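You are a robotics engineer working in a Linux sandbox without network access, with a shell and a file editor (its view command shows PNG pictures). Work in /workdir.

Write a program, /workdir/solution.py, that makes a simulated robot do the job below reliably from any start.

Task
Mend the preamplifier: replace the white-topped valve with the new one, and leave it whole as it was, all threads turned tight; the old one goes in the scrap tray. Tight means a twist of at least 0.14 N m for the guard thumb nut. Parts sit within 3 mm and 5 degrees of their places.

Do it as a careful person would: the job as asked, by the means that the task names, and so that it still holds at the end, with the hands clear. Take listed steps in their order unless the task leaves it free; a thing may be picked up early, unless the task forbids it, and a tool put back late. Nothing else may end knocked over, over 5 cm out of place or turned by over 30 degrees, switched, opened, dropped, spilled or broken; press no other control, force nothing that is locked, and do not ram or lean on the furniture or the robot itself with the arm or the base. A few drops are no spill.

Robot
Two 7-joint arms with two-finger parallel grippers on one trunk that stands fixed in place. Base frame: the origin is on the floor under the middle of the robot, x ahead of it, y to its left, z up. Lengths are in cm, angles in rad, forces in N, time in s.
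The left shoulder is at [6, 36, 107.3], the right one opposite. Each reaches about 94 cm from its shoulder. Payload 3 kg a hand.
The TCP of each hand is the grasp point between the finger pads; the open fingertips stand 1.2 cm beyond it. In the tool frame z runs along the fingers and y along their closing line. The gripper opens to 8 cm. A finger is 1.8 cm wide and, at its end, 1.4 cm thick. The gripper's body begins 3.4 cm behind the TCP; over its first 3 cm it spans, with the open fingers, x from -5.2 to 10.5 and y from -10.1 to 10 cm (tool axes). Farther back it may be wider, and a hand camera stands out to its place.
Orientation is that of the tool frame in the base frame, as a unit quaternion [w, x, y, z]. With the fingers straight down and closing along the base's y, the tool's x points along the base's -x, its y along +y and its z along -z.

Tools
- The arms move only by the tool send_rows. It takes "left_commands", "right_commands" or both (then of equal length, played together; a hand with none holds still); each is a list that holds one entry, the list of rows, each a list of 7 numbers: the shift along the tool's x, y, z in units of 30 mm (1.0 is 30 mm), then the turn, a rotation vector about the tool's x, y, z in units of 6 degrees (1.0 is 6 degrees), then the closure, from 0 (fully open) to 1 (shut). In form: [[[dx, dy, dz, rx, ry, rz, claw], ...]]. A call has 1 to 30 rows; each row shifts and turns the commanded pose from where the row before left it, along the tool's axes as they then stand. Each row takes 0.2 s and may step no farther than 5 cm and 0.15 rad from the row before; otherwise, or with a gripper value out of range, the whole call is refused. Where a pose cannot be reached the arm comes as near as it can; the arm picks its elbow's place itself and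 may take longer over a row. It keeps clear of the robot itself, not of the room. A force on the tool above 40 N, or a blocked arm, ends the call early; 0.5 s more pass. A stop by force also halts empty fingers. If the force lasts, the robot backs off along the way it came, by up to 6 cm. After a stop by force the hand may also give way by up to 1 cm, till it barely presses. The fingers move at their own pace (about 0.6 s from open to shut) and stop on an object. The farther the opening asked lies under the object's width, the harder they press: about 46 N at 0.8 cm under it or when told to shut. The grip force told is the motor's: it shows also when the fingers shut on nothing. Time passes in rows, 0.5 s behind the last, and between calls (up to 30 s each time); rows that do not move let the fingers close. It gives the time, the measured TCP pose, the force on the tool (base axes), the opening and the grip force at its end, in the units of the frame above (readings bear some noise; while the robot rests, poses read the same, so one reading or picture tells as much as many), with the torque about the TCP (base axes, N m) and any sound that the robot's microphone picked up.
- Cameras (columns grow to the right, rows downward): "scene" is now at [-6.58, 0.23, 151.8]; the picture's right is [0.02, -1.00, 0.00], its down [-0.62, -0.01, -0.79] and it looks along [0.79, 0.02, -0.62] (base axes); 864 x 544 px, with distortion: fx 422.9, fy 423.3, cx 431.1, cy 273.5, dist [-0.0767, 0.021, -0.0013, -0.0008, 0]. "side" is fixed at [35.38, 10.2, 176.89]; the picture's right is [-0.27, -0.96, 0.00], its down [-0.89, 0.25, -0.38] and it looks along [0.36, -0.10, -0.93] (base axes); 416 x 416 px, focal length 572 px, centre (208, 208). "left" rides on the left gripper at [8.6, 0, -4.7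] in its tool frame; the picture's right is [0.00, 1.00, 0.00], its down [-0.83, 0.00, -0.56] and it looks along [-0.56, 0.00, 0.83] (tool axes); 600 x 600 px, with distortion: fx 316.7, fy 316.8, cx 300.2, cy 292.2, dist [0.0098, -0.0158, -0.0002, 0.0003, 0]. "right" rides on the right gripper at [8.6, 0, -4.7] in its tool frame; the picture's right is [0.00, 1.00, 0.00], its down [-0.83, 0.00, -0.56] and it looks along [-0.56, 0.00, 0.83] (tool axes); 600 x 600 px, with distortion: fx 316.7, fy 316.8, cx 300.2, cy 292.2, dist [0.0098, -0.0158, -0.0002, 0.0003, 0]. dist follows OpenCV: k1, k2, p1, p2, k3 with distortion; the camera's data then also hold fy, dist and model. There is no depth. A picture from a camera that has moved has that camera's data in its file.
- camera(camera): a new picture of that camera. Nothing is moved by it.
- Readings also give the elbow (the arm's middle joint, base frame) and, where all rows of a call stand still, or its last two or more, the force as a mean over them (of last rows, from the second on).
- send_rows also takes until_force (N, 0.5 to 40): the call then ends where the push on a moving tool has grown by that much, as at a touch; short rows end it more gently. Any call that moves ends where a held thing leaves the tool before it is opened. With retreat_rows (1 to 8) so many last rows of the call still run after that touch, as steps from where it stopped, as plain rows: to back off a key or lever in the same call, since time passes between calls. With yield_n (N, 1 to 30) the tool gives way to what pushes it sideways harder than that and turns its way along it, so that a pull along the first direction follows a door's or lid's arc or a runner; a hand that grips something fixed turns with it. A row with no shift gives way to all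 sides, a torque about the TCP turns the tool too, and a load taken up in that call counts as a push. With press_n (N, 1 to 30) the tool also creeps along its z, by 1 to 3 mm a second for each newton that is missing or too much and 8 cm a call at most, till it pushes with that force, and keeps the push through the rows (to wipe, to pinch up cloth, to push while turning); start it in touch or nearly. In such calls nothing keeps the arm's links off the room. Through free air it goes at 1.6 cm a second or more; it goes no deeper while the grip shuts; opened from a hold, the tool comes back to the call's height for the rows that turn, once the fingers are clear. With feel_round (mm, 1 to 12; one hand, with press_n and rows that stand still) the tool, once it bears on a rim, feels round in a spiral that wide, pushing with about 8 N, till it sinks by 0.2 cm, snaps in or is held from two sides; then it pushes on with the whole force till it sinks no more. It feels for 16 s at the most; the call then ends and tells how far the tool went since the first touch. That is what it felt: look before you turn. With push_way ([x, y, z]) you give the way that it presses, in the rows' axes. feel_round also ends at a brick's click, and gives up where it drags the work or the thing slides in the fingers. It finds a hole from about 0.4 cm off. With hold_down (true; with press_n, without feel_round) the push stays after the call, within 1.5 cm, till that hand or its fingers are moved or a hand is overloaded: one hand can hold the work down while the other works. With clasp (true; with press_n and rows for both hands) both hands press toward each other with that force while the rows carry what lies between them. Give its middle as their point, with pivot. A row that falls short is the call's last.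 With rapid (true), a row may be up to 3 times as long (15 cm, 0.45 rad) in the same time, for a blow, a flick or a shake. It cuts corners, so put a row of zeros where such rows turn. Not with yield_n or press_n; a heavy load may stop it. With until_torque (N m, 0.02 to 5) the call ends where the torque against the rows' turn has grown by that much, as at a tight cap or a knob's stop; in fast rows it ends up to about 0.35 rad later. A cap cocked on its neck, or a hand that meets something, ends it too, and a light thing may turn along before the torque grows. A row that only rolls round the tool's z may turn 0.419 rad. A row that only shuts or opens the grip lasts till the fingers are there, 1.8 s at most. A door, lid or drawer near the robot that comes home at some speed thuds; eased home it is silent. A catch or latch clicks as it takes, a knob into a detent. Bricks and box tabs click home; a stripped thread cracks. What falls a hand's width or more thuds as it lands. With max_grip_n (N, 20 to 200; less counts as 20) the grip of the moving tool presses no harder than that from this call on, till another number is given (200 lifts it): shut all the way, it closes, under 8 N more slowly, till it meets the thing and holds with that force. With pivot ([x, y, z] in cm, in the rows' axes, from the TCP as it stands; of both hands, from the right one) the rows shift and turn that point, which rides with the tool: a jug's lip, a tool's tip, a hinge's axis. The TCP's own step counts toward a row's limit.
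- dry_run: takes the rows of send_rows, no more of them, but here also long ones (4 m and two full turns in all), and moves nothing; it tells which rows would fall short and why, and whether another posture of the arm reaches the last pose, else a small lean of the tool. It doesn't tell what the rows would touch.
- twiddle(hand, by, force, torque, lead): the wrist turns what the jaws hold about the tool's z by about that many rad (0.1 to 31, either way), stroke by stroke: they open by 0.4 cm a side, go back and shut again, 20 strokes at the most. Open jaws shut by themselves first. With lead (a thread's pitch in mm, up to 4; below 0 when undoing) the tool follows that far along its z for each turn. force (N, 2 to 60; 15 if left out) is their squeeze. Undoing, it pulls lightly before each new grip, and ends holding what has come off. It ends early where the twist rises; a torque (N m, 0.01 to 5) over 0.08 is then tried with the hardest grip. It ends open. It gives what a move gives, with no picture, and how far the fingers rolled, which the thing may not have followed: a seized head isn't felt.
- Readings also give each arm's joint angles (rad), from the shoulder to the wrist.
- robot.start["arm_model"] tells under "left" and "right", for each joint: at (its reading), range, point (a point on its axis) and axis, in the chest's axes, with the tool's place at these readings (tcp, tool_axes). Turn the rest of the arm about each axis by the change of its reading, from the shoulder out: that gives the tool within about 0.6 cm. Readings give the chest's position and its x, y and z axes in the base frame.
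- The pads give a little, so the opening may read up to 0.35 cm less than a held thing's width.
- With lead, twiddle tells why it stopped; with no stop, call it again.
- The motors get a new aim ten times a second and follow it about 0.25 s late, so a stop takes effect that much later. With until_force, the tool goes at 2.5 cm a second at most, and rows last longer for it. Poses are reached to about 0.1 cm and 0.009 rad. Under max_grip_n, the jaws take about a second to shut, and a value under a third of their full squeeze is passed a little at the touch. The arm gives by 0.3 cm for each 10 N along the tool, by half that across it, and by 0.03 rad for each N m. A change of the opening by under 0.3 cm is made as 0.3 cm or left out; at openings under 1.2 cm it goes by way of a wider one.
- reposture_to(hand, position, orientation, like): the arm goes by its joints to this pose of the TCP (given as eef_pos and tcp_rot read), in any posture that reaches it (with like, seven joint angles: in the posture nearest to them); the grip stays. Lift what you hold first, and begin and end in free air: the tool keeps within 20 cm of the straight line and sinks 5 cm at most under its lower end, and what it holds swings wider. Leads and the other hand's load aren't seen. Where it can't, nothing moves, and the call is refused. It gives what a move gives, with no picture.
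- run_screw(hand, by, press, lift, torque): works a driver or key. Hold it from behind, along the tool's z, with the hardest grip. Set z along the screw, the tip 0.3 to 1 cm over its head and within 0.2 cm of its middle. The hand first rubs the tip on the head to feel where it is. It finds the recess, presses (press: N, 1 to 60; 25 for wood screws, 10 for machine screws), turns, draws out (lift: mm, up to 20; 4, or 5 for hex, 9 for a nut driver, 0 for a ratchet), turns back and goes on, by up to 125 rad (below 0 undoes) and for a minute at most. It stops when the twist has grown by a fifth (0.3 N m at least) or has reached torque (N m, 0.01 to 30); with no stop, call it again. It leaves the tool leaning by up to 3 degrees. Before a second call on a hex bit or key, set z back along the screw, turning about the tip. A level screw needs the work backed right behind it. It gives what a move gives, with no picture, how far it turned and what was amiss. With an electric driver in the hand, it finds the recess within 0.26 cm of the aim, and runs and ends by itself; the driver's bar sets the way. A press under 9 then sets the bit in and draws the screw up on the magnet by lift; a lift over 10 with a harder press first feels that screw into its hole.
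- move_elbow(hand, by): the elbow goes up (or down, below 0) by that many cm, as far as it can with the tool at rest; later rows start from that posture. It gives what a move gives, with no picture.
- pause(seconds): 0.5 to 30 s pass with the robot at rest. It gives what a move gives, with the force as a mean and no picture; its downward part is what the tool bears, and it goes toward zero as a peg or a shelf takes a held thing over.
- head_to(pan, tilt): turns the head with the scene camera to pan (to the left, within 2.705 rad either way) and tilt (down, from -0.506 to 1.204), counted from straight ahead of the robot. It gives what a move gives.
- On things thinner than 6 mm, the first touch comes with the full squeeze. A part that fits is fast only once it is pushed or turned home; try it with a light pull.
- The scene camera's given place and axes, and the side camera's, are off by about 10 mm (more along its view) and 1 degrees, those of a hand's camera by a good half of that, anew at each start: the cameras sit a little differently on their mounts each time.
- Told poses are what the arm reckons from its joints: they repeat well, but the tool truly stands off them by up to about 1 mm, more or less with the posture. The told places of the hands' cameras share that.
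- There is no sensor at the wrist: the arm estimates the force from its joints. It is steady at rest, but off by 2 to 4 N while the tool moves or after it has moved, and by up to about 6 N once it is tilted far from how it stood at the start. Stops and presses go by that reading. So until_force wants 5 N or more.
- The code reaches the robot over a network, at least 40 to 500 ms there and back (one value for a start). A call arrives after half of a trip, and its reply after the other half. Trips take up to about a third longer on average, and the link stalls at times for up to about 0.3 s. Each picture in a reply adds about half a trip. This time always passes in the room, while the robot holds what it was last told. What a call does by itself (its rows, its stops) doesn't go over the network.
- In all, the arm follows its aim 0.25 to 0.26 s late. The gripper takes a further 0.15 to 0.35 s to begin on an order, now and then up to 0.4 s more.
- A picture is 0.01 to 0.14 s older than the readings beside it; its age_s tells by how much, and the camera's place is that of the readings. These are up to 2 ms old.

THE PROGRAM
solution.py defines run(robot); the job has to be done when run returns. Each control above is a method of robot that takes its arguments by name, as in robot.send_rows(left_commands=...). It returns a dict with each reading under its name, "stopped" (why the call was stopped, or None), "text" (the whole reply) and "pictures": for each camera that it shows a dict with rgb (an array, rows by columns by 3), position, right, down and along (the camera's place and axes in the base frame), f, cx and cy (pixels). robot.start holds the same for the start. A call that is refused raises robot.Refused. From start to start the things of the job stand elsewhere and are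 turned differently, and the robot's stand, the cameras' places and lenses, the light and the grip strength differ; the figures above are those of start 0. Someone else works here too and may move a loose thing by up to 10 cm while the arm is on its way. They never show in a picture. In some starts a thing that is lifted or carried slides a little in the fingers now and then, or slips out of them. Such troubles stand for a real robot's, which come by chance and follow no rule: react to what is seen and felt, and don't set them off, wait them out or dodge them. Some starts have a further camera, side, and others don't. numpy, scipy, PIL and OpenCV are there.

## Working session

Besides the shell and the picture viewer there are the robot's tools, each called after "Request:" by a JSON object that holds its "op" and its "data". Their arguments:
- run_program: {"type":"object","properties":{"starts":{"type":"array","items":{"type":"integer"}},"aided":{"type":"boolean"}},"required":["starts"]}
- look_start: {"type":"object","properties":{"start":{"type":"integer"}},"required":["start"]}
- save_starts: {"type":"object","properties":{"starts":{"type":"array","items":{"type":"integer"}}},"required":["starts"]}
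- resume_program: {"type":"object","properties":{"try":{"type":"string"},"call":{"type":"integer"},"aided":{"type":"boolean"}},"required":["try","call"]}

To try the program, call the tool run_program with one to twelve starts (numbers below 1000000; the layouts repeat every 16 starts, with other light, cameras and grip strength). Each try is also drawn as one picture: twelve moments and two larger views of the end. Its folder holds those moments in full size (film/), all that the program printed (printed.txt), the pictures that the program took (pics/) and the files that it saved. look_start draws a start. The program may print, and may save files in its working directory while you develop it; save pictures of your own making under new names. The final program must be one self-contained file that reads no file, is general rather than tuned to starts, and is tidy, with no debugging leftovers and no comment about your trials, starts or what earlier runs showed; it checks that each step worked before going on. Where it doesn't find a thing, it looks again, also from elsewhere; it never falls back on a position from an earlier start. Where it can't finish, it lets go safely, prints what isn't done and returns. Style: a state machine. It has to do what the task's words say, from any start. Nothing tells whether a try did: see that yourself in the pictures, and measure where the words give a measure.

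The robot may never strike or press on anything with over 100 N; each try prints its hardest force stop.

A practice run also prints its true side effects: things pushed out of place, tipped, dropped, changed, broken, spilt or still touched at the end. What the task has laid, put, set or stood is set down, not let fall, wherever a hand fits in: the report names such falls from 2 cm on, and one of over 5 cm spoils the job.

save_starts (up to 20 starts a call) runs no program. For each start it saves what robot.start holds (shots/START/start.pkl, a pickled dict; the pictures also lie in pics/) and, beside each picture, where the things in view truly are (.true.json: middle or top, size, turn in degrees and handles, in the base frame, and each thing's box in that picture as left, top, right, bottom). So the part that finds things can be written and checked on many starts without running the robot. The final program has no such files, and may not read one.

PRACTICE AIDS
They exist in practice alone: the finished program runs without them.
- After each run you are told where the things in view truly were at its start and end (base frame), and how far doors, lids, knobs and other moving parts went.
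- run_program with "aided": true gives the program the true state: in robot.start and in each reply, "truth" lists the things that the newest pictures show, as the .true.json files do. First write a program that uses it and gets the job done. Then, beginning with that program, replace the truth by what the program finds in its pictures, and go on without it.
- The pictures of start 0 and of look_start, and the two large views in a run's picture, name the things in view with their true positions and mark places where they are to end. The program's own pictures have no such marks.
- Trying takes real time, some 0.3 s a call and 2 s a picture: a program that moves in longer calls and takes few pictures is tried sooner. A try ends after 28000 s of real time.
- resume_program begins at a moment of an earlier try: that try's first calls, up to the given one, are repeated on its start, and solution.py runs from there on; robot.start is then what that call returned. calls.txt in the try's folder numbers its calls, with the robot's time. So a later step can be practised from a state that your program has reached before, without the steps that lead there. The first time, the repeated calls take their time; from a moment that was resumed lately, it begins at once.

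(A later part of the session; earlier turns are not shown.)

```bash
cd /workdir && cat src/00_head.py src/10_geometry.py src/15_parts.py src/20_vision.py
```

```text
import itertools
from collections import Counter
from contextlib import suppress
from enum import Enum
from typing import NamedTuple

import cv2
import numpy as np
from scipy.ndimage import binary_opening
from scipy.sparse import coo_matrix
from scipy.sparse.csgraph import connected_components
from scipy.spatial import KDTree
from scipy.spatial.transform import Rotation

# ---------------------------------------------------------------- geometry (cm; poses are 4 x 4)

EX, EY, EZ = np.eye(3)


def unit(v):
    return v / np.maximum(np.linalg.norm(v, axis=-1, keepdims=True), 1e-12)


def pose(p=(0, 0, 0), R=np.eye(3)):
    T = np.zeros((*np.broadcast_shapes(np.shape(p)[:-1], np.shape(R)[:-2]), 4, 4))
    T[..., :3, :3], T[..., :3, 3], T[..., 3, 3] = R, p, 1
    return T


def rotation(v):
    """The matrices for rotation vectors."""
    return Rotation.from_rotvec(np.reshape(v, (-1, 3))).as_matrix().reshape(*np.shape(v), 3)


def frame(p, x, y, z):
    """The pose with these axes, squared up."""
    u, _, v = np.linalg.svd(np.array([x, y, z], float).T)
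    return pose(p, u @ v)


def shift(x=0.0, y=0.0, z=0.0):
    return pose((x, y, z))


def turn(axis, degrees):
    return pose(R=rotation(axis * np.radians(degrees)))


def twist(v):
    """The pose for six numbers: a shift and a rotation vector."""
    return pose(v[..., :3], rotation(v[..., 3:]))


def rotvec(R):
    return Rotation.from_matrix(R[:3, :3]).as_rotvec()


def inv(T):
    return pose(-T[:3, :3].T @ T[:3, 3], T[:3, :3].T)


def carry(T, P):
    return np.asarray(P, float) @ T[:3, :3].T + T[:3, 3]


def heading(v):
    return float(np.degrees(np.arctan2(v[1], v[0])))


def wrap(degrees):
    return (degrees + 180.0) % 360.0 - 180.0


def between(a, b):
    """The angle between two directions, in degrees."""
    return float(np.degrees(np.arccos(np.clip(unit(a) @ unit(b), -1, 1))))


def apart(A, B):
    """How far two poses differ: (cm, degrees)."""
    D = inv(A) @ B
    return float(np.linalg.norm(D[:3, 3])), float(np.degrees(np.linalg.norm(rotvec(D))))


def raised(T, dz):
    return shift(z=dz) @ T


def resting(T, P):
    """The pose raised or lowered till the lowest of the points that it carries is at height 0."""
    return raised(T, -carry(T, P)[:, 2].min())


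def lattice(xs, ys, zs):
    return np.array(list(itertools.product(xs, ys, zs)), float)


def stroke(a, b, step):
    """Points and tangents along a straight edge."""
    a, b = np.asarray(a, float), np.asarray(b, float)
    n = max(2, int(np.linalg.norm(b - a) / step))
    return a + np.outer((np.arange(n) + 0.5) / n, b - a), np.tile(unit(b - a), (n, 1))


def circle(centre, r, step):
    """Points and tangents round a circle about z."""
    t = np.linspace(0, 2 * np.pi, max(12, int(2 * np.pi * r / step)), endpoint=False)
    return (np.asarray(centre, float) + r * np.stack([np.cos(t), np.sin(t), 0 * t], 1),
            np.stack([-np.sin(t), np.cos(t), 0 * t], 1))


class Box:
    """A block between two corners. Its edges count as outline unless it is plain."""

    def __init__(self, lo, hi, plain=False):
        self.lo, self.hi = np.minimum(lo, hi).astype(float), np.maximum(lo, hi).astype(float)
        self.plain = plain

    def outline(self, eye, step):
        edges, ends = [], (self.lo, self.hi)
        for k in range(0 if self.plain else 3):
            i, j = (k + 1) % 3, (k + 2) % 3
            for si, sj in itertools.product((0, 1), repeat=2):
                if (eye[i] - ends[si][i]) * (si - 0.5) > 0 or (eye[j] - ends[sj][j]) * (sj - 0.5) > 0:
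                    a, b = self.lo.copy(), self.hi.copy()
                    a[i] = b[i] = ends[si][i]
                    a[j] = b[j] = ends[sj][j]
                    edges.append(stroke(a, b, step))
        return edges

    def hides(self, eye, P):
        d = P - eye
        d = np.where(np.abs(d) < 1e-9, 1e-9, d)
        t0, t1 = (self.lo + 0.03 - eye) / d, (self.hi - 0.03 - eye) / d
        return np.maximum(np.minimum(t0, t1).max(-1), 0) < np.minimum(np.maximum(t0, t1).min(-1), 1)

    def distance(self, P):
        q = np.maximum(self.lo - P, P - self.hi)
        return np.linalg.norm(np.maximum(q, 0), axis=-1) + np.minimum(q.max(-1), 0)

    def skin(self, step):
        ticks = [np.linspace(a, b, 2 + int((b - a) / step)) for a, b in zip(self.lo, self.hi)]
        P = np.stack(np.meshgrid(*ticks), -1).reshape(-1, 3)
        return P[self.distance(P) > -1e-6]


class Round:
    """An upright cylinder from z0 to z1; `rims` tells which of its two rims show as edges."""

    def __init__(self, r, z0, z1, y=0.0, rims=(True, True), plain=False):
        self.r, self.z0, self.z1, self.xy, self.rims, self.plain = r, z0, z1, np.array([0, y], float), rims, plain

    def outline(self, eye, step):
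        if self.plain:
            return []
        edges = [circle((*self.xy, z), self.r, step) for z, shown in zip((self.z0, self.z1), self.rims) if shown]
        off = eye[:2] - self.xy
        for side in (-1, 1) if self.r < np.linalg.norm(off) else ():
            t = np.arctan2(off[1], off[0]) + side * np.arccos(self.r / np.linalg.norm(off))
            foot = self.xy + self.r * np.array([np.cos(t), np.sin(t)])
            edges.append(stroke((*foot, self.z0), (*foot, self.z1), step))
        return edges

    def hides(self, eye, P):
        d, off = P - eye, eye[:2] - self.xy
        a, b = np.maximum((d[..., :2] ** 2).sum(-1), 1e-9), d[..., :2] @ off
        disc = b * b - a * (off @ off - (self.r - 0.03) ** 2)
        root = np.sqrt(np.maximum(disc, 0))
        dz = np.where(np.abs(d[..., 2]) < 1e-9, 1e-9, d[..., 2])
        t0, t1 = (self.z0 + 0.02 - eye[2]) / dz, (self.z1 - 0.02 - eye[2]) / dz
        enter = np.maximum(np.maximum((-b - root) / a, np.minimum(t0, t1)), 0)
        return (disc > 0) & (enter < np.minimum(np.minimum((-b + root) / a, np.maximum(t0, t1)), 1))

    def distance(self, P):
        q = np.stack([np.linalg.norm(P[..., :2] - self.xy, axis=-1) - self.r,
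                      np.maximum(self.z0 - P[..., 2], P[..., 2] - self.z1)], -1)
        return np.linalg.norm(np.maximum(q, 0), axis=-1) + np.minimum(q.max(-1), 0)

    def skin(self, step):
        heights = np.linspace(self.z0, self.z1, 2 + int((self.z1 - self.z0) / step))
        return np.vstack([circle((*self.xy, z), self.r, step)[0] for z in heights])


class Dome:
    """The upper half of a ball of radius r about a point z up the axis, flattened to a height."""

    def __init__(self, r, z, height):
        self.centre, self.size = z * EZ, np.array([r, r, height])

    def outline(self, eye, step):
        e = (eye - self.centre) / self.size
        across = unit(np.cross(e, EZ + 1e-6 * EX))
        F = frame(e / (e @ e), across, np.cross(unit(e), across), unit(e))
        P, D = circle((0, 0, 0), np.sqrt(max(1 - 1 / (e @ e), 0)), step / self.size[0])
        upper = carry(F, P)[:, 2] > 0
        return [(self.centre + carry(F, P[upper]) * self.size, unit(D[upper] @ F[:3, :3].T * self.size))]

    def hides(self, eye, P):
        e, d = (eye - self.centre) / self.size, (P - eye) / self.size
        nearest = e + d * np.clip(-(d @ e) / (d * d).sum(-1), 0, 1)[..., None]
        return np.linalg.norm(nearest, axis=-1) < 0.97

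    def distance(self, P):
        return (np.linalg.norm((P - self.centre) / self.size, axis=-1) - 1) * self.size[2]

    def skin(self, step):
        return self.centre + np.vstack([circle((0, 0, np.sin(a)), np.cos(a), step)[0] for a in (0.5, 1.0, 1.4)]) * self.size


class Hole:
    """The mouth of a hole in a face that looks up (+1) or down (-1); it is outline only."""

    def __init__(self, r, z, x=0.0, y=0.0, facing=1):
        self.r, self.centre, self.facing = r, np.array([x, y, z], float), facing

    def outline(self, eye, step):
        seen = self.facing * unit(eye - self.centre)[2] > 0.2
        return [circle(self.centre, self.r, step / 3)] if seen else []


def solids(shapes):
    return [s for s in shapes if not isinstance(s, Hole)]


def skin(shapes, step):
    return np.vstack([s.skin(step) for s in solids(shapes)])


def hidden(bodies, eye, P):
    """Which points the bodies, given as (shapes, pose), hide from the eye."""
    gone = np.zeros(P.shape[:-1], bool)
    for shapes, T in bodies:
        local_eye, local = carry(inv(T), eye), carry(inv(T), P)
        for s in solids(shapes):
            gone |= s.hides(local_eye, local)
    return gone


def distance(bodies, P):
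    """How far each point is from the nearest of the bodies."""
    least = np.full(P.shape[:-1], 99.0)
    for shapes, T in bodies:
        local = carry(inv(T), P)
        for s in solids(shapes):
            least = np.minimum(least, s.distance(local))
    return least


# ---------------------------------------------------------------- the parts


class Kind:
    """One sort of part: its shapes, points inside it by their tint, how it rests on the bench, and the yaws to look for."""

    def __init__(self, shapes, tints, rest=np.eye(4), yaws=(0,)):
        self.shapes, self.tints, self.rest, self.yaws = shapes, tints, rest, yaws
        self.skin = skin(shapes, 0.7)
        self.middle = np.vstack(list(tints.values())).mean(0)
        self.round = len(yaws) == 1

    def nearest_likeness(self, T, before):
        """The turn about its own axis that leaves a part at T looking the same and brings it nearest to `before`."""
        period = 1 if self.round else self.yaws.stop if self.yaws.start == 0 else 360
        if before is None or period == 360:
            return np.eye(4)
        return turn(EZ, period * round(heading((inv(T) @ before)[:3, 0]) / period))

    def border(self, T):
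        """Points on the bench just outside the part's footprint."""
        P = carry(T, self.skin)
        hull = cv2.convexHull(P[:, :2].astype(np.float32))[:, 0]
        rim = np.vstack([np.linspace(a, b, 12) for a, b in zip(hull, np.roll(hull, -1, 0))])
        run = np.cumsum(np.linalg.norm(np.diff(rim, axis=0, prepend=rim[:1]), axis=1))
        rim = rim[np.searchsorted(run, np.linspace(0, run[-1], 20, endpoint=False))]
        out = unit(np.roll(rim, -1, 0) - np.roll(rim, 1, 0))[:, ::-1] * (1, -1)
        return np.column_stack([rim + 1.1 * out, np.full(len(rim), P[:, 2].min())])


STUD_Y, STUD_TOP, SOCKET_TOP, CHASSIS_TOP = 5.6, 15.5, 6.05, 4.45
AMP = Kind(
    [Box((-3.82, -7.95, 0), (7.19, 7.95, CHASSIS_TOP)), Box((4.17, -3.94, CHASSIS_TOP), (6.88, 3.94, 8.41)),
     Box((-4.9, -6.45, 1.55), (-3.82, -1.7, 3.15), plain=True), Round(1.66, CHASSIS_TOP, SOCKET_TOP),
     *[s for y in (-STUD_Y, STUD_Y) for s in (Round(0.5, CHASSIS_TOP, 13.4, y=y, rims=(False, True)),
                                              Round(0.24, 13.4, STUD_TOP - 0.1, y=y, rims=(False, False)))]],
    {"pale": np.vstack([lattice([-3], [-0.5, 1.5, 3.5, 7], [3]), lattice([-3, 0, 3], [-7.2, 7.2], [3.8])]),
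     "grey": lattice([5.5], [-3, 0, 3], [7.5])},
    yaws=range(-30, 31, 6))
NUT = Kind(
    [Round(0.65, 0, 0.39, plain=True), Round(1.05, 0.39, 1.51), Hole(0.25, 1.51)],
    {"brass": lattice([-0.55, 0.55], [-0.55, 0.55], [0.6, 1.1])})
LYING_NUT = Kind(
    [Round(0.62, 0, 0.39, rims=(True, False)), Round(1.03, 0.39, 1.51), Hole(0.25, 1.51), Hole(0.25, 0, facing=-1)],
    NUT.tints, shift(z=1.05) @ turn(EY, 90) @ shift(z=-0.85), range(0, 360, 30))
UPTURNED_NUT = Kind(LYING_NUT.shapes, NUT.tints, shift(z=1.51) @ turn(EY, 180))
PLATE = Kind(
    [Box((-2.18, -6.8, 0), (2.18, 6.8, 0.98)), Hole(1.19, 0.98), Hole(0.33, 0.98, y=-STUD_Y), Hole(0.33, 0.98, y=STUD_Y)],
    {"dark": lattice([-1.5, 1.5], [-6, -3, 0, 3, 6], [0.5])},
    yaws=range(0, 180, 10))
SHIELD = Kind(
    [Round(1.92, 0, 8.55), Round(1.8, 8.55, 8.65, plain=True), Hole(1.03, 8.65)],
    {"grey": circle((0, 0, 8.65), 1.4, 0.7)[0], "dim": lattice([-0.25, 0.25], [-0.25, 0.25], [8.65])})
LYING_SHIELD = Kind(
    [*SHIELD.shapes, Hole(1.68, 0, facing=-1)],
    {"grey": lattice([-0.9, 0.9], [-0.9, 0.9], [0.8, 3, 5.5, 7.8])},
    shift(z=1.92) @ turn(EY, 90) @ shift(z=-4.3), range(0, 360, 15))
VALVE = Kind(
    [Round(0.38, 0, 1.4, rims=(False, False)), Round(0.92, 0.4, 1.4, rims=(False, False)), Round(1.53, 1.4, 3.38),
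     Round(1.39, 3.38, 7.0, rims=(False, False)), Dome(1.39, 7.0, 1.2)],
    {"black": lattice([-0.7, 0.7], [-0.7, 0.7], [1.9, 2.8]), "grey": lattice([-0.4, 0.4], [-0.4, 0.4], [1, 4.2, 5.6, 7])},
    shift(z=1.55) @ turn(EY, 92.4) @ shift(z=-4.1), range(0, 360, 15))
HOLDER = Kind(
    [Box((-2.5, -2.5, 0), (2.5, 2.5, 2.0)), Hole(1.04, 2.0)],
    {"shade": lattice([-0.3, 0.3], [-0.3, 0.3], [2]), "wood": circle((0, 0, 2), 1.85, 0.9)[0]},
    yaws=range(0, 90, 15))
IN_HOLDER = shift(z=0.6)
FULL_HOLDER = Kind(
    HOLDER.shapes,
    {"grey": lattice([-0.5, 0.5], [-0.5, 0.5], [4.5, 6, 7.5])},
    yaws=HOLDER.yaws)
TRAY_INSIDE, TRAY_RIM = np.array([5.7, 3.2, 0.4]), 2.4
TRAY = Kind(
    [Box((-6.17, -3.6, 0), (6.17, 3.6, 2.2))],
    {"red": lattice([-5.2, -2, 2, 5.2], [-2.7, 0, 2.7], [1.2])},
    yaws=range(0, 180, 12))
TUMBLED = {NUT: (LYING_NUT, UPTURNED_NUT), SHIELD: (LYING_SHIELD,)}


class Part:
    """A thing of the job. It rides on its parent (another part or a hand) or stands on the bench by itself."""

    def __init__(self, name, kind, parent=None, local=None):
        self.name, self.kind, self.parent, self.local = name, kind, parent, local
        self.seat, self.lost, self.dropped, self.pull = local, parent is None, False, EZ
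        self.kinds = (kind, *TUMBLED.get(kind, ()))

    @property
    def base(self):
        """The lowest of the parts that it rides on, or itself."""
        return self.parent.base if isinstance(self.parent, Part) else self

    @property
    def placed(self):
        """Whether it has been seen anywhere yet."""
        return self.base.local is not None

    @property
    def known(self):
        return not self.base.lost

    @property
    def pose(self):
        return self.local if self.parent is None else self.parent.pose @ self.local

    @pose.setter
    def pose(self, T):
        self.local = T if self.parent is None else inv(self.parent.pose) @ T

    @property
    def body(self):
        return self.kind.shapes, self.pose

    @property
    def middle(self):
        return carry(self.pose, self.kind.middle)

    def attach(self, parent, T=None):
        T = self.pose if T is None else T
        self.parent, self.lost, self.dropped = parent, False, False
        self.pose = T


def finger_shapes(gap, grow=0.0):
    """The fingers, in the tool frame."""
    return [Box((-0.92 - grow, s * (gap / 2 - grow), z0), (0.92 + grow, s * (gap / 2 + thick + grow), z1 + grow))
            for s in (-1, 1) for z0, z1, thick in ((-0.8, 1.2, 1.5), (-1.8, -0.8, 2.1), (-3.4, -1.8, 2.65))]


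PALM = [Box((-2.6, -10.2, -6.0), (2.6, 10.2, -3.4))]
HAND = [*PALM, Box((-3.2, -10.3, -10.5), (3.2, 10.3, -6.0)), Box((-5.4, -1.8, -10.0), (-2.0, 1.8, -5.6)),
        Box((6.8, -1.6, -7.0), (10.6, 1.6, -3.2)), Box((3.0, -1.0, -12.0), (9.0, 1.0, -6.5)),
        Round(4.6, -14.0, -10.0), Round(5.6, -26.0, -14.0)]
HAND_SKIN = skin(HAND, 2.0)


# ---------------------------------------------------------------- seeing


class Camera:
    """What is learnt about a hand's camera: how it truly sits on its mount, and the bench's colour in it."""

    def __init__(self):
        self.fix, self.wood = np.eye(4), None


class View:
    """A hand camera's picture, free of distortion, with the hand as it stood."""

    def __init__(self, picture, camera, hand, gap):
        self.K = np.array([[picture["f"], 0, picture["cx"]], [0, picture.get("fy", picture["f"]), picture["cy"]], [0, 0, 1]])
        self.size = picture["rgb"].shape[1::-1]
        maps = cv2.initUndistortRectifyMap(self.K, np.array(picture.get("dist", np.zeros(5)), float), None,
                                           self.K, self.size, cv2.CV_32FC1)
        rgb = cv2.remap(np.ascontiguousarray(picture["rgb"], np.float32), *maps, cv2.INTER_CUBIC, borderMode=cv2.BORDER_REPLICATE)
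        self.rgb = cv2.GaussianBlur(rgb.clip(0, 255), (0, 0), 0.7)
        self.told = frame(*(picture[k] for k in ("position", "right", "down", "along")))
        self.camera, self.hand, self.gap, self.tints = camera, hand, gap, None
        self.masks = [(PALM + finger_shapes(gap, 0.15), hand)]

    @property
    def eye(self):
        return self.told @ self.camera.fix

    def pixels(self, P):
        Q = carry(inv(self.eye), P)
        return Q[..., :2] / np.maximum(Q[..., 2:], 0.1) * self.K.diagonal()[:2] + self.K[:2, 2]

    def read(self, image, P):
        """An image's values where the points appear."""
        uv = np.clip(self.pixels(P).round().astype(int), 0, np.array(self.size) - 1)
        return image[uv[..., 1], uv[..., 0]]

    def sort_colours(self, bench, bodies=()):
        """Rates each pixel for each tint, against the wood at these points of the bench."""
        bench = bench[self.shows(bench, bodies)]
        if len(bench) > 40:
            self.camera.wood = np.median(self.read(self.rgb, bench), 0)
        wood = np.median(self.rgb, (0, 1)) if self.camera.wood is None else self.camera.wood
        q = np.log((cv2.GaussianBlur(self.rgb, (0, 0), 1.1) + 2) / (wood + 2)).astype(np.float32)
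        light, warm, cool = q.mean(-1), q[..., 0] - q[..., 1], q[..., 2] - q[..., 1]
        above = lambda value, limit, span: np.clip(0.5 + (value - limit) / span, 0, 1)
        grey, red = above(cool - warm, 0.15, 0.14), above(warm, 0.35, 0.3)
        tints = {"grey": grey, "red": red, "pale": grey * above(light, -0.4, 0.3),
                 "dark": grey * above(-light, 0.3, 0.3), "black": np.maximum(grey * above(-light, 0.6, 0.4), above(-light, 0.9, 0.4)),
                 "dim": above(-light, 0.2, 0.6), "shade": above(-light, 0.7, 0.5),
                 "wood": (1 - grey) * (1 - red) * above(light, -0.9, 0.3),
                 "brass": (1 - red) * (1 - grey) * np.maximum(above(-cool, 0.12, 0.12), 0.7 * above(-light, 0.3, 0.2))}
        self.tints = {name: (255 * share).astype(np.uint8) for name, share in tints.items()}

    def tint(self, name, P, treat=lambda image: image):
        """How much of a tint the picture has where the points appear, from 0 to 1."""
        return self.read(treat(self.tints[name]), P) / 255

    def shows(self, P, bodies=(), border=3):
        """Which points are in the picture and hidden neither by the masks (hands and their loads) nor by the bodies."""
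        uv = self.pixels(P)
        inside = (uv > border).all(-1) & (uv < np.array(self.size) - border).all(-1) & (carry(inv(self.eye), P)[..., 2] > 1)
        return inside & ~hidden([*self.masks, *bodies], self.eye[:3, 3], P)

    def open_area(self, margin):
        """The pixels that the hand leaves free."""
        mask = np.ones(self.size[::-1], np.uint8)
        for s in PALM + finger_shapes(self.gap):
            P = carry(self.hand, s.skin(1.0))
            P = P[carry(inv(self.eye), P)[:, 2] > 1.0]
            cv2.fillConvexPoly(mask, cv2.convexHull(self.pixels(P).round().astype(np.int32)), 0)
        return cv2.erode(mask, np.ones((2 * margin + 1,) * 2, np.uint8), borderValue=1)


def stereo(a, b):
    """The points that two views from side by side (a left of b) agree on."""
    base = b.eye[:3, 3] - a.eye[:3, 3]
    down = unit(np.cross(a.eye[:3, 2], base))
    level = frame(a.eye[:3, 3], unit(base), down, np.cross(unit(base), down))
    warps = [a.K @ level[:3, :3].T @ v.eye[:3, :3] @ np.linalg.inv(v.K) for v in (a, b)]
    pad = lambda image: cv2.copyMakeBorder(image, 0, 0, 96, 0, cv2.BORDER_CONSTANT)
    left, right = (pad(cv2.warpPerspective(v.rgb, H, a.size).astype(np.uint8))
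                   for v, H in zip((a, b), warps))
    free = [cv2.warpPerspective(v.open_area(22), H, a.size, flags=cv2.INTER_NEAREST) for v, H in zip((a, b), warps)]
    matcher = cv2.StereoSGBM_create(0, 96, 7, P1=600, P2=4000, disp12MaxDiff=1, preFilterCap=31, uniquenessRatio=15,
                                    speckleWindowSize=150, speckleRange=1, mode=cv2.STEREO_SGBM_MODE_HH)
    disparity = matcher.compute(left, right)[:, 96:] / 16.0
    v, u = np.nonzero((disparity > 12) & (free[0] > 0))
    d = disparity[v, u]
    good = (u - d > 6) & (free[1][v, np.maximum(u - d, 0).astype(int)] > 0)
    depth = a.K[0, 0] * np.linalg.norm(base) / d
    Q = np.stack([(u - a.K[0, 2]) / a.K[0, 0], (v - a.K[1, 2]) / a.K[1, 1], np.ones_like(d)], 1) * depth[:, None]
    return carry(level, Q[good])


def outline(view, bodies, others):
    """The visible points of the bodies' outline: their places, pixels and normals, and the pixels that each
    moves along its normal for a cm's move along x, y and z."""
    eye, points, tangents = view.eye, [np.zeros((0, 3))], [np.zeros((0, 3))]
    for shapes, T in bodies:
        local = carry(inv(T), eye[:3, 3])
        step = np.clip(np.linalg.norm(local - (0, 0, 4)) / 70, 0.12, 0.6)
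        for shape in shapes:
            for P, D in shape.outline(local, step):
                points.append(carry(T, P))
                tangents.append(D @ T[:3, :3].T)
    P, D = np.vstack(points), np.vstack(tangents)
    seen = view.shows(P, [*bodies, *others], 5)
    P, D = P[seen], D[seen]
    uv, Q = view.pixels(P), carry(inv(eye), P)
    normals = unit(view.pixels(P + 0.01 * D) - uv)[:, ::-1] * (1, -1)
    g = normals * view.K.diagonal()[:2] / Q[:, 2:]
    return P, uv, normals, np.column_stack([g, -(g * Q[:, :2]).sum(1) / Q[:, 2]]) @ eye[:3, :3].T


def slopes(view, uv, normals, width):
    """How steeply the colour changes along each normal, in half-pixel steps from -width to width."""
    along, profile = np.arange(-width - 0.5, width + 0.51, 0.5), 0
    for off in (-1.5, 0, 1.5):
        at = (uv[:, None] + along[:, None] * normals[:, None] + off * normals[:, None, ::-1] * (-1, 1)).astype(np.float32)
        profile = profile + cv2.remap(view.rgb, at[..., 0], at[..., 1], cv2.INTER_LINEAR, borderMode=cv2.BORDER_REPLICATE) / 3
    return np.linalg.norm(profile[:, 2:] - profile[:, :-2], axis=2)


def nearest_edges(slope):
    """For each row of slopes, how far from the middle the likeliest edge lies (px), and how strong it is."""
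    along = (np.arange(slope.shape[1]) - slope.shape[1] // 2) / 2
    peak = (slope[:, 1:-1] >= slope[:, 2:]) & (slope[:, 1:-1] > slope[:, :-2])
    merit = np.where(peak, np.sqrt(slope[:, 1:-1]) * np.exp(-0.5 * (along[1:-1] / (0.6 * along[-1])) ** 2), 0)
    k, row = merit.argmax(1) + 1, np.arange(len(slope))
    a, b, c = slope[row, k - 1], slope[row, k], slope[row, k + 1]
    found = merit.max(1) > 0
    return (along[k] + 0.25 * (a - c) / np.minimum(a - 2 * b + c, -1e-6)) * found, b * found


def vote(J, slope):
    """The move, in units of its spread, that puts most of the outline on edges; J gives the pixels for a unit."""
    dice, every = np.random.default_rng(0), 1 + len(J) // 500
    J, gain = J[::every], np.tanh(slope[::every] / 18).astype(np.float32)
    moves, rows = np.vstack([np.zeros(12), dice.normal(0, 0.85, (2500, 12))]), np.arange(len(J))
    free = np.abs(J).max(0) > 0
    for blur, scatter in ((3.0, 0.25), (2.0, 0.12), (1.0, 0.05), (1.0, 0.0)):
        soft = cv2.GaussianBlur(gain, (0, 1), blur)
        k = np.clip((2 * moves @ J.T + gain.shape[1] / 2).astype(int), 0, gain.shape[1] - 1)
        score = soft[rows, k].mean(1) - 0.006 * (moves[:, free] ** 2).sum(1)
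        moves = moves[np.argsort(-score)[:30]]
        moves = np.vstack([moves, np.repeat(moves, 30, 0) + dice.normal(0, scatter, (900, 12))])
    return moves[0]


def fit(views, bodies, about, spread, others=(), camera=None):
    """Moves the bodies as one till their outline lies on the pictures' edges.

    They move in the frame `about`; `spread` gives the likely size of that move along and round each of its axes
    (cm, degrees; 0 forbids it). With `camera`, its place on the hand is corrected as well.
    Gives the move and the share of the outline that has an edge under it.
    """
    spread = np.r_[spread[:3], np.radians(spread[3:]), np.r_[0.5, 0.5, 0.7, [0.01] * 3] * (camera is not None)]
    total, start, support = np.zeros(12), np.eye(4) if camera is None else camera.fix, 0.0
    for width in (40, 4, 2.5, 2, 2) if camera is None else (40, 12, 9, 6, 4, 3, 3, 2, 2, 2, 2):
        here = about @ twist(total[:6])
        levers, slope = [], []
        for view in views:
            P, uv, normals, g = outline(view, [(s, here @ inv(about) @ T) for s, T in bodies], others)
            if len(P):
                lever = [np.hstack([g @ F[:3, :3], np.cross(P - F[:3, 3], g) @ F[:3, :3]]) for F in (here, view.eye)]
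                levers.append(np.hstack([lever[0], -lever[1]]) * spread)
                slope.append(slopes(view, uv, normals, width))
        if sum(map(len, levers)) < 12:
            return np.eye(4), 0.0
        J, slope = np.vstack(levers), np.vstack(slope)
        if width > 20:
            step = vote(J, slope)
        else:
            off, strength = nearest_edges(slope)
            before, left, trust = total / np.maximum(spread, 1e-9), off * 0.4, np.clip((strength - 4) / 10, 0, 1)
            for _ in range(8):
                weight = trust / (1 + (left / max(0.45, width / 5)) ** 2) ** 2
                step = np.linalg.solve(J.T @ (J * weight[:, None]) + 2 * np.eye(12), J.T @ (weight * off) - 2 * before)
                left = off - J @ step
            support = float(np.mean(trust * (np.abs(left) < 1.2)))
        total += step * spread
        if camera is not None:
            camera.fix = start @ twist(total[6:])
    return about @ twist(total[:6]) @ inv(about), support


def likeness(views, kind, T, moves, seen):
    """How well the colours suit a part at T, shifted by each of the moves; `seen` tells which view shows which."""
    score = np.ones(len(moves))
    groups = [(tint, carry(T, P), 0.0) for tint, P in kind.tints.items()] + [("wood", kind.border(T), 0.35)]
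    for tint, P, floor in groups:
        shares = [view.tint(tint, moves[:, None] + P).mean(1) for view in views]
        score *= floor + (1 - floor) * (shares * seen).sum(0) / np.maximum(seen.sum(0), 1)
    return score


def resemblance(views, kind, T, others, riders=()):
    """The likeness at one pose, from the points that show; None where no view shows most of the part."""
    groups = [(tint, carry(T, P), 0.0) for tint, P in kind.tints.items()]
    views = [view for view in views if view.shows(np.vstack([P for _, P, _ in groups]), others).mean() > 0.7]
    score = 1.0
    for tint, P, floor in groups + [("wood", kind.border(T), 0.35)] if views else ():
        hiding = [*others, *riders] + ([(kind.shapes, T)] if floor else [])
        shown = np.concatenate([view.tint(tint, P[view.shows(P, hiding)]) for view in views])
        score *= floor + (1 - floor) * (float(shown.mean()) if len(shown) else 0.8)
    return score if views else None


def search(views, kind, places, others, riders=(), tries=7):
    """Looks for a part that rests at one of the places: by colour, then by outline. Gives its pose and a rating.

    `riders` are bodies that it carries, in its own frame.
    """
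    rest, guesses, best, tried = kind.rest, [], (None, 0.0), []
    middle = places + carry(rest, kind.middle)
    seen = np.array([view.shows(middle, others) for view in views]) & (distance(others, middle) > 0.8)
    near = [view.tint(next(iter(kind.tints)), middle, lambda image: cv2.blur(image, (25, 25))) for view in views]
    keep = (near * seen).sum(0) > 0.06 * seen.sum(0)
    for yaw in kind.yaws if keep.any() else ():
        score = likeness(views, kind, turn(EZ, yaw) @ rest, places[keep], seen[:, keep])
        guesses += [(score[k], places[keep][k], yaw) for k in np.argsort(-score)[:60] if score[k] > 0.12]
    for _, place, yaw in sorted(guesses, key=lambda guess: -guess[0]):
        if len(tried) == tries:
            break
        if any(np.linalg.norm(place - p) < 1.6 and abs(wrap(yaw - y)) < 25 for p, y in tried):
            continue
        tried.append((place, yaw))
        F = pose(place) @ turn(EZ, yaw)
        bodies = [(shapes, F @ rest @ T) for shapes, T in [(kind.shapes, np.eye(4)), *riders]]
        move, support = fit(views, bodies, F, (0.8, 0.8, 0, 0, 0, 0 if kind.round else 10), others)
        alike = resemblance(views, kind, move @ F @ rest, others, [(shapes, move @ T) for shapes, T in bodies[1:]])
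        rating = support * (alike or 0.0) ** 0.5
        if rating > best[1]:
            best = move @ F @ rest, rating
    return best


def stripe(view, T, others):
    """Where the white stripe is on a standing valve's base: degrees round its axis, and how squarely it was seen."""
    angles = np.radians(np.arange(0, 360, 1.5))
    out = np.stack([np.cos(angles), np.sin(angles), 0 * angles], 1)
    P = carry(T, 1.58 * out + np.linspace(1.8, 3.0, 7)[:, None, None] * EZ)
    facing = out @ T[:3, :3].T @ unit((view.eye[:3, 3] - T[:3, 3]) * (1, 1, 0))
    uv = view.pixels(P).astype(np.float32)
    light = np.median(np.log(cv2.remap(view.rgb.mean(2), uv[..., 0], uv[..., 1], cv2.INTER_LINEAR) + 5), 0)
    ridge = (light - np.maximum(np.roll(light, 10), np.roll(light, -10))) * ((facing > 0.45) & view.shows(P, others).all(0))
    k = ridge.argmax()
    if ridge[k] < 0.25:
        return None, 0.0
    near = np.arange(-7, 8)
    weight = np.maximum(np.take(light, k + near, mode="wrap") - light[k] + 0.6 * ridge[k], 0)
    return 1.5 * (k + near @ weight / weight.sum()), facing[k]
```

```bash
cd /workdir && cat src/30_arm.py src/40_room.py
```

```text
# ---------------------------------------------------------------- the arms

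DOWN = pose(R=np.diag([-1.0, 1.0, -1.0]))
MOUNT = frame((8.6, 0, -4.7), (0, 1, 0), (-0.83, 0, -0.56), (-0.56, 0, 0.83))
TOUCH = 6.0


class Trouble(Exception):
    """A step did not work out."""


def swing(A, B):
    """The turn from A to B, split into a tilt of the tool's axis and a spin about it."""
    a, b = A[:3, 2], B[..., :3, 2]
    tilt = unit(np.cross(a, b)) * np.arccos(np.clip(b @ a, -1, 1))[..., None]
    tipped = rotation(tilt) @ A[:3, :3]
    return tilt, np.arctan2(*[(B[..., :3, 0] * tipped[..., k]).sum(-1) for k in (1, 0)])


def path(A, B, via=(), laps=0, cm=3.5, degrees=7.0):
    """Poses in small steps from A (left out) to B. A via point is a place and the share of the turn made there."""
    tilt, spin = swing(A, B)
    spin += 2 * np.pi * laps
    angle, legs = np.degrees(np.hypot(np.linalg.norm(tilt), spin)), []
    for (p, s), (q, t) in itertools.pairwise([(A[:3, 3], 0), *via, (B[:3, 3], 1)]):
        n = int(max(1, np.ceil(np.linalg.norm(q - p) / cm), np.ceil((t - s) * angle / degrees)))
        u = np.r_[np.arange(1, n + 1) / n, 1][:, None]
        share = s + (t - s) * u
        legs.append(pose(p + (q - p) * u, rotation(share * tilt) @ A[:3, :3] @ rotation(share * spin * EZ)))
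    return legs


class Chain:
    """The kinematics of one arm, from the robot's own model of it; it works on many postures at once."""

    def __init__(self, model, chest):
        self.rest = np.array(model["at"])
        self.low, self.high = np.array(model["range"]).T
        self.points, self.axes = carry(chest, model["point"]), unit(np.array(model["axis"]) @ chest[:3, :3].T)
        self.tool = chest @ frame(model["tcp"], *model["tool_axes"])
        bent = np.tile(self.rest, (100, 1))
        bent[:, 3] = np.linspace(self.low[3], self.high[3], 100)
        self.low[3] = bent[np.linalg.norm(self.forward(bent)[1][:, 5] - self.points[0], axis=1).argmax(), 3] + 0.1

    def spin_range(self, q):
        """How far the last joint lets the tool spin about its axis from a posture, either way."""
        return np.sort((np.array([self.low[6], self.high[6]]) - q[6]) * np.sign(self.axes[6] @ self.tool[:3, 2]))

    def forward(self, q):
        """The tool's pose, and a point and the direction of each joint's axis."""
        turns, R, t = rotation(self.axes * (q - self.rest)[..., None]), np.eye(3), 0.0
        points, axes = np.empty((*q.shape, 3)), np.empty((*q.shape, 3))
        for k in range(7):
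            points[:, k], axes[:, k] = R @ self.points[k] + t, R @ self.axes[k]
            R = R @ turns[:, k]
            t = points[:, k] - R @ self.points[k]
        return pose(t, R) @ self.tool, points, axes

    @staticmethod
    def jacobian(T, points, axes):
        return np.concatenate([np.cross(axes, T[:, None, :3, 3] - points) / 30, axes], 2)

    def step(self, q, goals):
        """The postures near q at the goals, their room (rad) to the joints' ends, and points from elbow to wrist."""
        for _ in range(4):
            T, points, axes = self.forward(q)
            miss = np.hstack([(goals[:, :3, 3] - T[:, :3, 3]) / 30, np.cross(T[:, :3, :3], goals[:, :3, :3], axis=1).sum(2) / 2])
            if np.abs(miss).max() < 2e-3:
                break
            J = self.jacobian(T, points, axes)
            change = (J @ np.linalg.solve(J.swapaxes(1, 2) @ J + 1e-4 * np.eye(6), miss[..., None]))[..., 0]
            q = np.clip(q + change / np.maximum(1, np.abs(change).max(1, keepdims=True) / 0.6), self.low, self.high)
        room = np.where(np.abs(miss).max(1) < 0.01, np.minimum(q - self.low, self.high - q).min(1), -1.0)
        return q, room, np.linspace(points[:, 3], points[:, 5], 4, axis=1)

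    def elbow_up(self, q):
        """The postures with the tool where it is and the elbow as high as it goes."""
        goals = self.forward(q)[0]
        for _ in range(8):
            T, points, axes = self.forward(q)
            idle = np.linalg.svd(self.jacobian(T, points, axes))[0][..., -1]
            rise = (idle[:, :3] * np.cross(axes[:, :3], points[:, 3:4] - points[:, :3])[..., 2]).sum(1, keepdims=True)
            q = self.step(q + idle * np.clip(rise / 8, -0.4, 0.4), goals)[0]
        return q


class Arm:
    """One arm with its hand and camera."""

    def __init__(self, robot, name, readings):
        self.robot, self.name, self.readings, self.camera = robot, name, readings, Camera()
        self.chain = Chain(readings["arm_model"][name], frame(readings["chest position"], *readings["chest axes"]))
        self.shoulder, self.side = self.chain.points[0], 1 if name == "left" else -1
        self.elbow_room = abs(self.shoulder[1]) + 9
        self.home = pose(self.shoulder + (42, 0, 11)) @ DOWN
        self.home_joints = self.trace(path(self.chain.tool, self.home)[0], self.chain.rest)[0]
        self.claw = 0.0 if self.gap > 7.8 else 1.0

    def reading(self, what):
        return np.array(self.readings[f"{self.name}_{what}"], float)

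    @property
    def pose(self):
        w, x, y, z = self.reading("tcp_rot")
        return pose(self.reading("eef_pos"), Rotation.from_quat([x, y, z, w]).as_matrix())

    @property
    def gap(self):
        return float(self.reading("finger_gap"))

    @property
    def down(self):
        """The way that weight pulls along the finger pads, in the tool frame."""
        return unit(self.pose[2, :3] * (-1, 0, -1))

    @property
    def side_room(self):
        """How far out to its side the hand may go."""
        return self.elbow_room + 14

    @property
    def body(self):
        return HAND + finger_shapes(self.gap), self.pose

    def trace(self, poses, q):
        """Foresees a way through the poses. Gives the last posture, the joints' room and the forearm at each pose,
        and the rows before which the elbow must be raised to keep it from swinging out too far."""
        q, rooms, forearms, halts = q[None], [], [], []
        limit = max(self.elbow_room, self.side * self.chain.forward(q)[1][0, 3, 1] + 0.3)
        for k, T in enumerate(poses):
            ahead = self.chain.step(q, T[None])
            if self.side * ahead[2][0, 0, 1] > limit:
                ahead = self.chain.step(self.chain.elbow_up(q), T[None])
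                halts.append(k)
            q, room, forearm = ahead
            rooms.append(room[0] if self.side * forearm[0, 0, 1] < limit else -1.0)
            forearms.append(forearm[0])
        return q[0], np.array(rooms), np.array(forearms), halts

    def reach(self, goals, lift):
        """For each goal the joints' room there and `lift` above it, coming from home, and the forearm there."""
        above = raised(goals, lift)
        tilt, spin = swing(self.home, goals)
        least = self.chain.spin_range(self.home_joints).mean() - np.pi
        spin = (spin - least) % (2 * np.pi) + least
        q = np.tile(self.home_joints, (len(goals), 1))
        for u in np.arange(1, 9) / 8:
            q, room, forearm = self.chain.step(q, pose(self.home[:3, 3] * (1 - u) + above[:, :3, 3] * u,
                                                 rotation(u * tilt) @ self.home[:3, :3] @ rotation(u * spin[:, None] * EZ)))
        out = self.side * forearm[:, 0, 1] > self.elbow_room - 2
        if out.any():
            q[out] = self.chain.elbow_up(q[out])
        q, below, forearm = self.chain.step(q, goals)
        below[self.side * forearm[:, 0, 1] > self.elbow_room - 1] = -1.0
        return np.minimum(room, below), forearm

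    def call(self, tool, **arguments):
        reply = getattr(self.robot, tool)(**arguments)
        self.readings.update(reply)
        return reply

    def picture(self):
        return View(self.call("camera", camera=self.name)["pictures"][self.name], self.camera, self.pose, self.gap)

    def play(self, poses, **options):
        """One row for each pose, from where the hand is. Tells why it stopped early, or None."""
        steps = [inv(A) @ B for A, B in itertools.pairwise([self.pose, *poses])]
        rows = [[*(S[:3, 3] / 3).tolist(), *(np.degrees(rotvec(S)) / 6).tolist(), self.claw] for S in steps]
        for first in range(0, len(rows), 30):
            stopped = self.call("send_rows", **{f"{self.name}_commands": [rows[first:first + 30]]}, **options)["stopped"]
            if stopped:
                return stopped
        return None

    def follow(self, poses):
        """Goes through the poses in free air."""
        while len(poses):
            halts = self.trace(poses[:30], self.reading("joint angles"))[3]
            if 0 in halts:
                self.call("move_elbow", hand=self.name, by=25)
                halts = self.trace(poses[:30], self.reading("joint angles"))[3]
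            count = min(halts, default=30)
            stopped = self.play(poses[:count]) if count else "its elbow has no room"
            if stopped:
                raise Trouble(f"the {self.name} arm was stopped: {stopped}")
            poses = poses[count:]

    def move(self, goal, cm=2.0):
        """A short straight move through free air."""
        stopped = self.play(path(self.pose, goal, cm=cm)[0])
        if stopped:
            raise Trouble(f"the {self.name} arm was stopped: {stopped}")

    def settle(self, goal, within=0.12):
        """A straight move, repeated for what is left of it sideways."""
        for _ in range(3):
            miss = goal[:3, 3] - self.pose[:3, 3]
            if np.linalg.norm(miss * (1, 1, 0.4)) < within and apart(self.pose, goal)[1] < 0.9:
                break
            self.move(goal)

    def feel(self, goal, cm=0.2):
        """A slow straight move that ends at a touch. Tells whether it was stopped."""
        return bool(self.play(path(self.pose, goal, cm=cm, degrees=2)[0], until_force=TOUCH))

    def creep(self, goal, cm=0.5):
        """A slow straight move that must not meet anything."""
        for _ in range(5):
            before = self.pose
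            if not self.feel(goal, cm) or apart(self.pose, goal)[0] < 0.15:
                return
            if apart(before, self.pose)[0] < 0.15:
                break
            cm = 0.2
        raise Trouble(f"the {self.name} hand met something on its way")

    def press(self, force, rows, slide=np.zeros(3), **options):
        """Pushes straight down for a while, and may slide along meanwhile."""
        poses = pose(np.linspace(slide / rows, slide, rows)) @ self.pose
        self.play(poses, press_n=force, push_way=(-self.pose[2, :3]).tolist(), **options)

    def twiddle(self, **arguments):
        reply = self.call("twiddle", hand=self.name, **arguments)
        self.claw = 1.0 if self.reading("grip_force") > 5 else 1 - self.gap / 8.0
        return reply

    def jaws(self, gap):
        self.claw = float(np.clip(1 - gap / 8.0, 0, 1))
        self.play([self.pose])


# ---------------------------------------------------------------- the bench and the free air above it

ROOMY = 2.2


def thin_out(P, size):
    """One point for each occupied cell, and how many fell in it."""
    _, cell, counts = np.unique(np.floor(P / size).astype(int) @ (1, 2000, 4000000), return_inverse=True, return_counts=True)
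    return np.column_stack([np.bincount(cell, P[:, k]) for k in range(3)]) / counts[:, None], counts


def without_specks(P, link=2.0, least=25):
    """The points that belong to a cluster of some size."""
    pairs = KDTree(P).query_pairs(link, output_type="ndarray")
    cluster = connected_components(coo_matrix((np.ones(len(pairs)), pairs.T), (len(P),) * 2), directed=False)[1]
    return P[np.bincount(cluster)[cluster] >= least]


def extent(values):
    """Where values that lie densely begin and end; short dense runs don't count."""
    cell = (np.floor(values) - np.floor(values.min())).astype(int)
    counts = np.bincount(cell)
    dense = np.flatnonzero(binary_opening(counts > 0.45 * np.percentile(counts, 80), np.ones(7)))
    if not len(dense):
        raise Trouble("the bench is not in sight")
    return [np.median(values[cell == k]) for k in dense[[0, -1]]]


def gaps(groups, poses, P):
    """For each pose, the least distance from the points to each group of shapes there (6 at the most)."""
    least = np.full((len(groups), len(poses)), 6.0)
    bounds = [(Q.min(0) - 3, Q.max(0) + 3) for Q in (carry(T, skin(shapes, 9)) for shapes, T in groups)]
    P = P.astype(np.float32)
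    for first in range(0, len(poses) if len(P) else 0, 40):
        T = poses[first:first + 40].astype(np.float32)
        near = P[((P > T[:, :3, 3].min(0) - 30) & (P < T[:, :3, 3].max(0) + 30)).all(1)]
        local = (near - T[:, None, :3, 3]) @ T[:, :3, :3]
        for row, body, (lo, hi) in zip(least, groups, bounds):
            which, point = np.nonzero(((local > lo) & (local < hi)).all(2))
            np.minimum.at(row, first + which, distance([body], local[which, point]))
    return least


class Room:
    """What stands where: the bench, the job's parts, and everything else as a cloud of points."""

    def __init__(self, arms, parts):
        self.arms, self.parts = arms, parts
        self.height, self.corners, self.wood, self.clutter = 0.0, None, np.zeros((0, 3)), np.zeros((0, 3))
        self.whim, self.dice = 0.0, np.random.default_rng(0)

    def load(self, arm):
        return next((part for part in self.parts if part.parent is arm), None)

    def burden(self, arm):
        """The shapes of the hand's load and their pose in the hand, or None."""
        part = self.load(arm)
        return part and (part.kind.shapes, part.local)

    def bodies(self, but=()):
        """The parts that are known to stand somewhere."""
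        return [part.body for part in self.parts if part.known and part.parent not in self.arms and part not in but]

    def chart(self, pairs, views, height=None):
        """Learns the bench and what stands on it from stereo pairs; the views weed out points in thin air."""
        P, counts = thin_out(np.vstack([stereo(*pair) for pair in pairs]), 1.0)
        P = P[(counts > 2) & (P[:, 2] > 45) & (P[:, 2] < 130)]
        if len(P) < 500:
            raise Trouble("the bench is not in sight")
        if height is None:
            levels = np.arange(45, 115, 0.25)
            height = levels[np.argmax([(np.abs(P[:, 2] - z) < 0.6).sum() for z in levels])]
        flat = thin_out(P[np.abs(P[:, 2] - height) < 1.0] * (1, 1, 0), 1.0)[0] + height * EZ
        front = extent(flat[:, 0])[0]
        right, left = extent(flat[flat[:, 0] < front + 14, 1])
        self.height, self.corners = height, np.array([(front, right), (np.percentile(flat[:, 0], 99), left)])
        self.wood = flat[self.inset(flat) > 0]
        for arm in self.arms:
            arm.elbow_room = max(abs(arm.shoulder[1]) + 9, (arm.side * self.corners[:, 1]).max() - 9.5)
        P = P[P[:, 2] > height + 1.6]
        P = P[distance(self.bodies(), P) > 2.0]
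        for view in views:
            view.sort_colours(self.wood, self.bodies())
            bare = view.tint("wood", P, lambda image: cv2.erode(image, np.ones((7, 7), np.uint8))) > 0.8
            P = P[~(view.shows(P) & bare)]
        self.clutter = without_specks(P) if len(P) else P

    def inset(self, P):
        """How far inside the bench's edges the points lie."""
        return np.minimum(P[..., :2] - self.corners[0], self.corners[1] - P[..., :2]).min(-1)

    def places(self, step, margin=0.0):
        return lattice(*[np.arange(lo + margin, hi - margin, step) for lo, hi in self.corners.T], [self.height])

    def ledges(self, but):
        """Places on the flat tops of the parts."""
        tops = [carry(T, lattice(*[np.arange(lo + 0.25, hi, 0.5) for lo, hi in zip(s.lo[:2], s.hi)], [s.hi[2]]))
                for shapes, T in self.bodies(but) for s in shapes if isinstance(s, Box) and T[2, 2] > 0.9]
        return np.vstack([np.zeros((0, 3)), *tops])

    def obstacles(self, arm, spare=()):
        skins = [carry(part.pose, part.kind.skin) for part in self.parts
                 if part.placed and part.parent is not arm and part not in spare]
        hands = [carry(other.pose, np.vstack([HAND_SKIN, skin(finger_shapes(other.gap), 1.0)]))
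                 for other in self.arms if other is not arm and other not in spare]
        return np.vstack([self.clutter, *skins, *hands])

    def clearance(self, arm, poses, gap, load=None, spare=()):
        """How far the hand, its fingers and its load (shapes, pose in the hand) keep from everything, at each pose."""
        groups = [(HAND, np.eye(4)), (finger_shapes(gap), np.eye(4))] + ([load] if load else [])
        least = gaps(groups, poses, self.obstacles(arm, spare))
        for row, (shapes, T) in zip(least, groups):
            P = poses[:, :3, :3] @ carry(T, skin(shapes, 3)).T + poses[:, :3, 3:]
            row[:] = np.minimum(row, np.minimum(P[:, 2] - self.height, arm.side_room - arm.side * P[:, 1]).min(1))
        return least

    def forearm_room(self, arm, forearms):
        P = self.obstacles(arm, self.arms)
        near = KDTree(P).query(forearms, distance_upper_bound=12)[0] if len(P) else np.inf
        return np.minimum(near, forearms[..., 2] - self.height).min(1) - 7.0

    def ease(self, arm, poses, gap, lift, spare=(), joint_room=0.45):
        """Rates poses that the hand comes down to from `lift` above: up to 3 where all is roomy, -inf where it can't.

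        `whim` blurs the ratings, so that a step that keeps failing is tried in other ways.
        """
        poses, rating = np.array(poses), np.full(len(poses), -np.inf)
        near = np.flatnonzero(np.linalg.norm(poses[:, :3, 3] - 21 * poses[:, :3, 2] - arm.shoulder, axis=1) < 81)
        free = np.full((2, len(near)), 6.0)
        for up in np.linspace(0, lift, 3 if lift else 1):
            free = np.minimum(free, self.clearance(arm, raised(poses[near], up), gap, spare=spare))
            good = (free[0] > 0.4) & (free[1] > 0.05)
            near, free = near[good], free[:, good]
        if len(near):
            room, forearms = arm.reach(poses[near], lift)
            merit = 1.5 * np.minimum(free[0] / 2.5, 1) + 0.5 * np.minimum(free[1], 1) + np.minimum(room / joint_room, 1)
            rating[near] = np.where((room > 0.13) & (self.forearm_room(arm, forearms) > 0.5), merit, -np.inf)
        return rating + self.whim * self.dice.uniform(-1, 1, len(rating))

    def escape(self, arm, T, load, spare):
        """The small shifts that lead from a tight pose to where there is room, beginning with the pose itself."""
        steps, poses = unit(lattice((0, -1, 1), (0, -1, 1), (0, 1))), [T]
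        for _ in range(9):
            trials = pose(steps) @ poses[-1]
            free = np.minimum(self.clearance(arm, trials, arm.gap, load, spare), ROOMY + 0.3)
            best = (free.min(0) + 0.3 * free.sum(0) + 0.1 * steps[:, 2]).argmax()
            if free[:, 0].min() > ROOMY or best == 0:
                break
            poses.append(trials[best])
        return poses

    def wriggle(self, arm):
        """Small shifts and turns that give the hand and the joints more room."""
        dice, load = np.random.default_rng(0), self.burden(arm)
        poses, q = [arm.pose], arm.reading("joint angles")
        for _ in range(14):
            trials = poses[-1] @ twist(dice.uniform(-1, 1, (150, 6)) * np.repeat((1.0, 0.06), 3) * np.sign(np.arange(150))[:, None])
            postures, room, forearms = arm.chain.step(np.tile(q, (150, 1)), trials)
            free = np.minimum(self.clearance(arm, trials, arm.gap, load), 4)
            merit = (free.min(0) + 0.3 * free.sum(0) + 12 * np.minimum(room, 0.5) + 0.1 * trials[:, 2, 3]
                     + np.minimum(self.forearm_room(arm, forearms), 3) + np.minimum(arm.elbow_room - 3 - arm.side * forearms[:, 0, 1], 0))
            best = np.where((free >= np.minimum(free[:, :1], 1.0)).all(0), merit, -np.inf).argmax()
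            poses, q = [*poses, trials[best]], postures[best]
        return poses[1:]

    def overhang(self, poses):
        """How much nearer to the bench's edge, or beyond it, a way goes than its ends are."""
        inset = np.minimum(self.inset(poses[:, :3, 3]), 4)
        return min(inset[0], inset[-1]) - inset.min()

    def route(self, arm, goal, spare=()):
        """The shortest of many detours to the goal on which the arm stays clear of things and of its joints' ends.

        A load is kept over the bench where that can be done.
        """
        load, q = self.burden(arm), arm.reading("joint angles")
        (*out, start), (*back_in, goal) = (self.escape(arm, T, load, spare) for T in (arm.pose, goal))
        ends = self.clearance(arm, np.array([start, goal]), arm.gap, load, spare)
        a, b, spin = start[:3, 3], goal[:3, 3], swing(start, goal)[1]
        least, most = arm.chain.spin_range(q)
        laps = [n for n in (-1, 0, 1) if least - 1.2 < spin + 2 * np.pi * n < most + 1.2]
        detours = [[]]
        for up, back in itertools.product((0, 3, 7, 12, 18, 26), (0, 5, 12, 22)):
            high = [np.r_[p[:2] + back * unit(arm.shoulder[:2] - p[:2]), min(max(a[2], b[2]) + up, 126)] for p in (a, b)]
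            detours += [[(high[0], 0), (high[1], 1)], [(high[0], 0), (high[0], 1), (high[1], 1)],
                        [(high[0], 0), (high[1], 0), (high[1], 1)], [((high[0] + high[1]) / 2, 0.5)]]
            if back:
                detours.append([(a + 4 * EZ, 0), (high[0], 0), (high[1], 1), (b + 4 * EZ, 1)])
        ways = sorted((path(start, goal, via, n) for via in detours for n in laps),
                      key=lambda legs: sum(map(len, legs)) + (5 * self.overhang(np.concatenate(legs)) if load else 0))
        rooms = {}
        for wanted in (ROOMY, 1.0):
            for k, legs in enumerate(ways):
                poses = np.concatenate(legs)
                if k not in rooms:
                    rooms[k] = self.clearance(arm, poses, arm.gap, load, spare)
                needed = np.full(rooms[k].shape, wanted)
                for end, part in zip(ends.T, (slice(len(legs[0])), slice(-len(legs[-1]), None))):
                    needed[:, part] = np.minimum(needed[:, part], end[:, None] - 0.25)
                if (rooms[k] >= needed).all():
                    poses = [*out[1:], start, *poses, *back_in[::-1]][0 if out else 1:]
                    _, room, forearms, _ = arm.trace(poses, q)
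                    least = np.where(np.arange(len(room)) < 8, np.clip(room[0] - 0.02, 0, 0.07), 0.07)
                    if (room >= least).all() and self.forearm_room(arm, forearms).min() > 0:
                        return poses
                    rooms[k][:] = -np.inf
        return None
```

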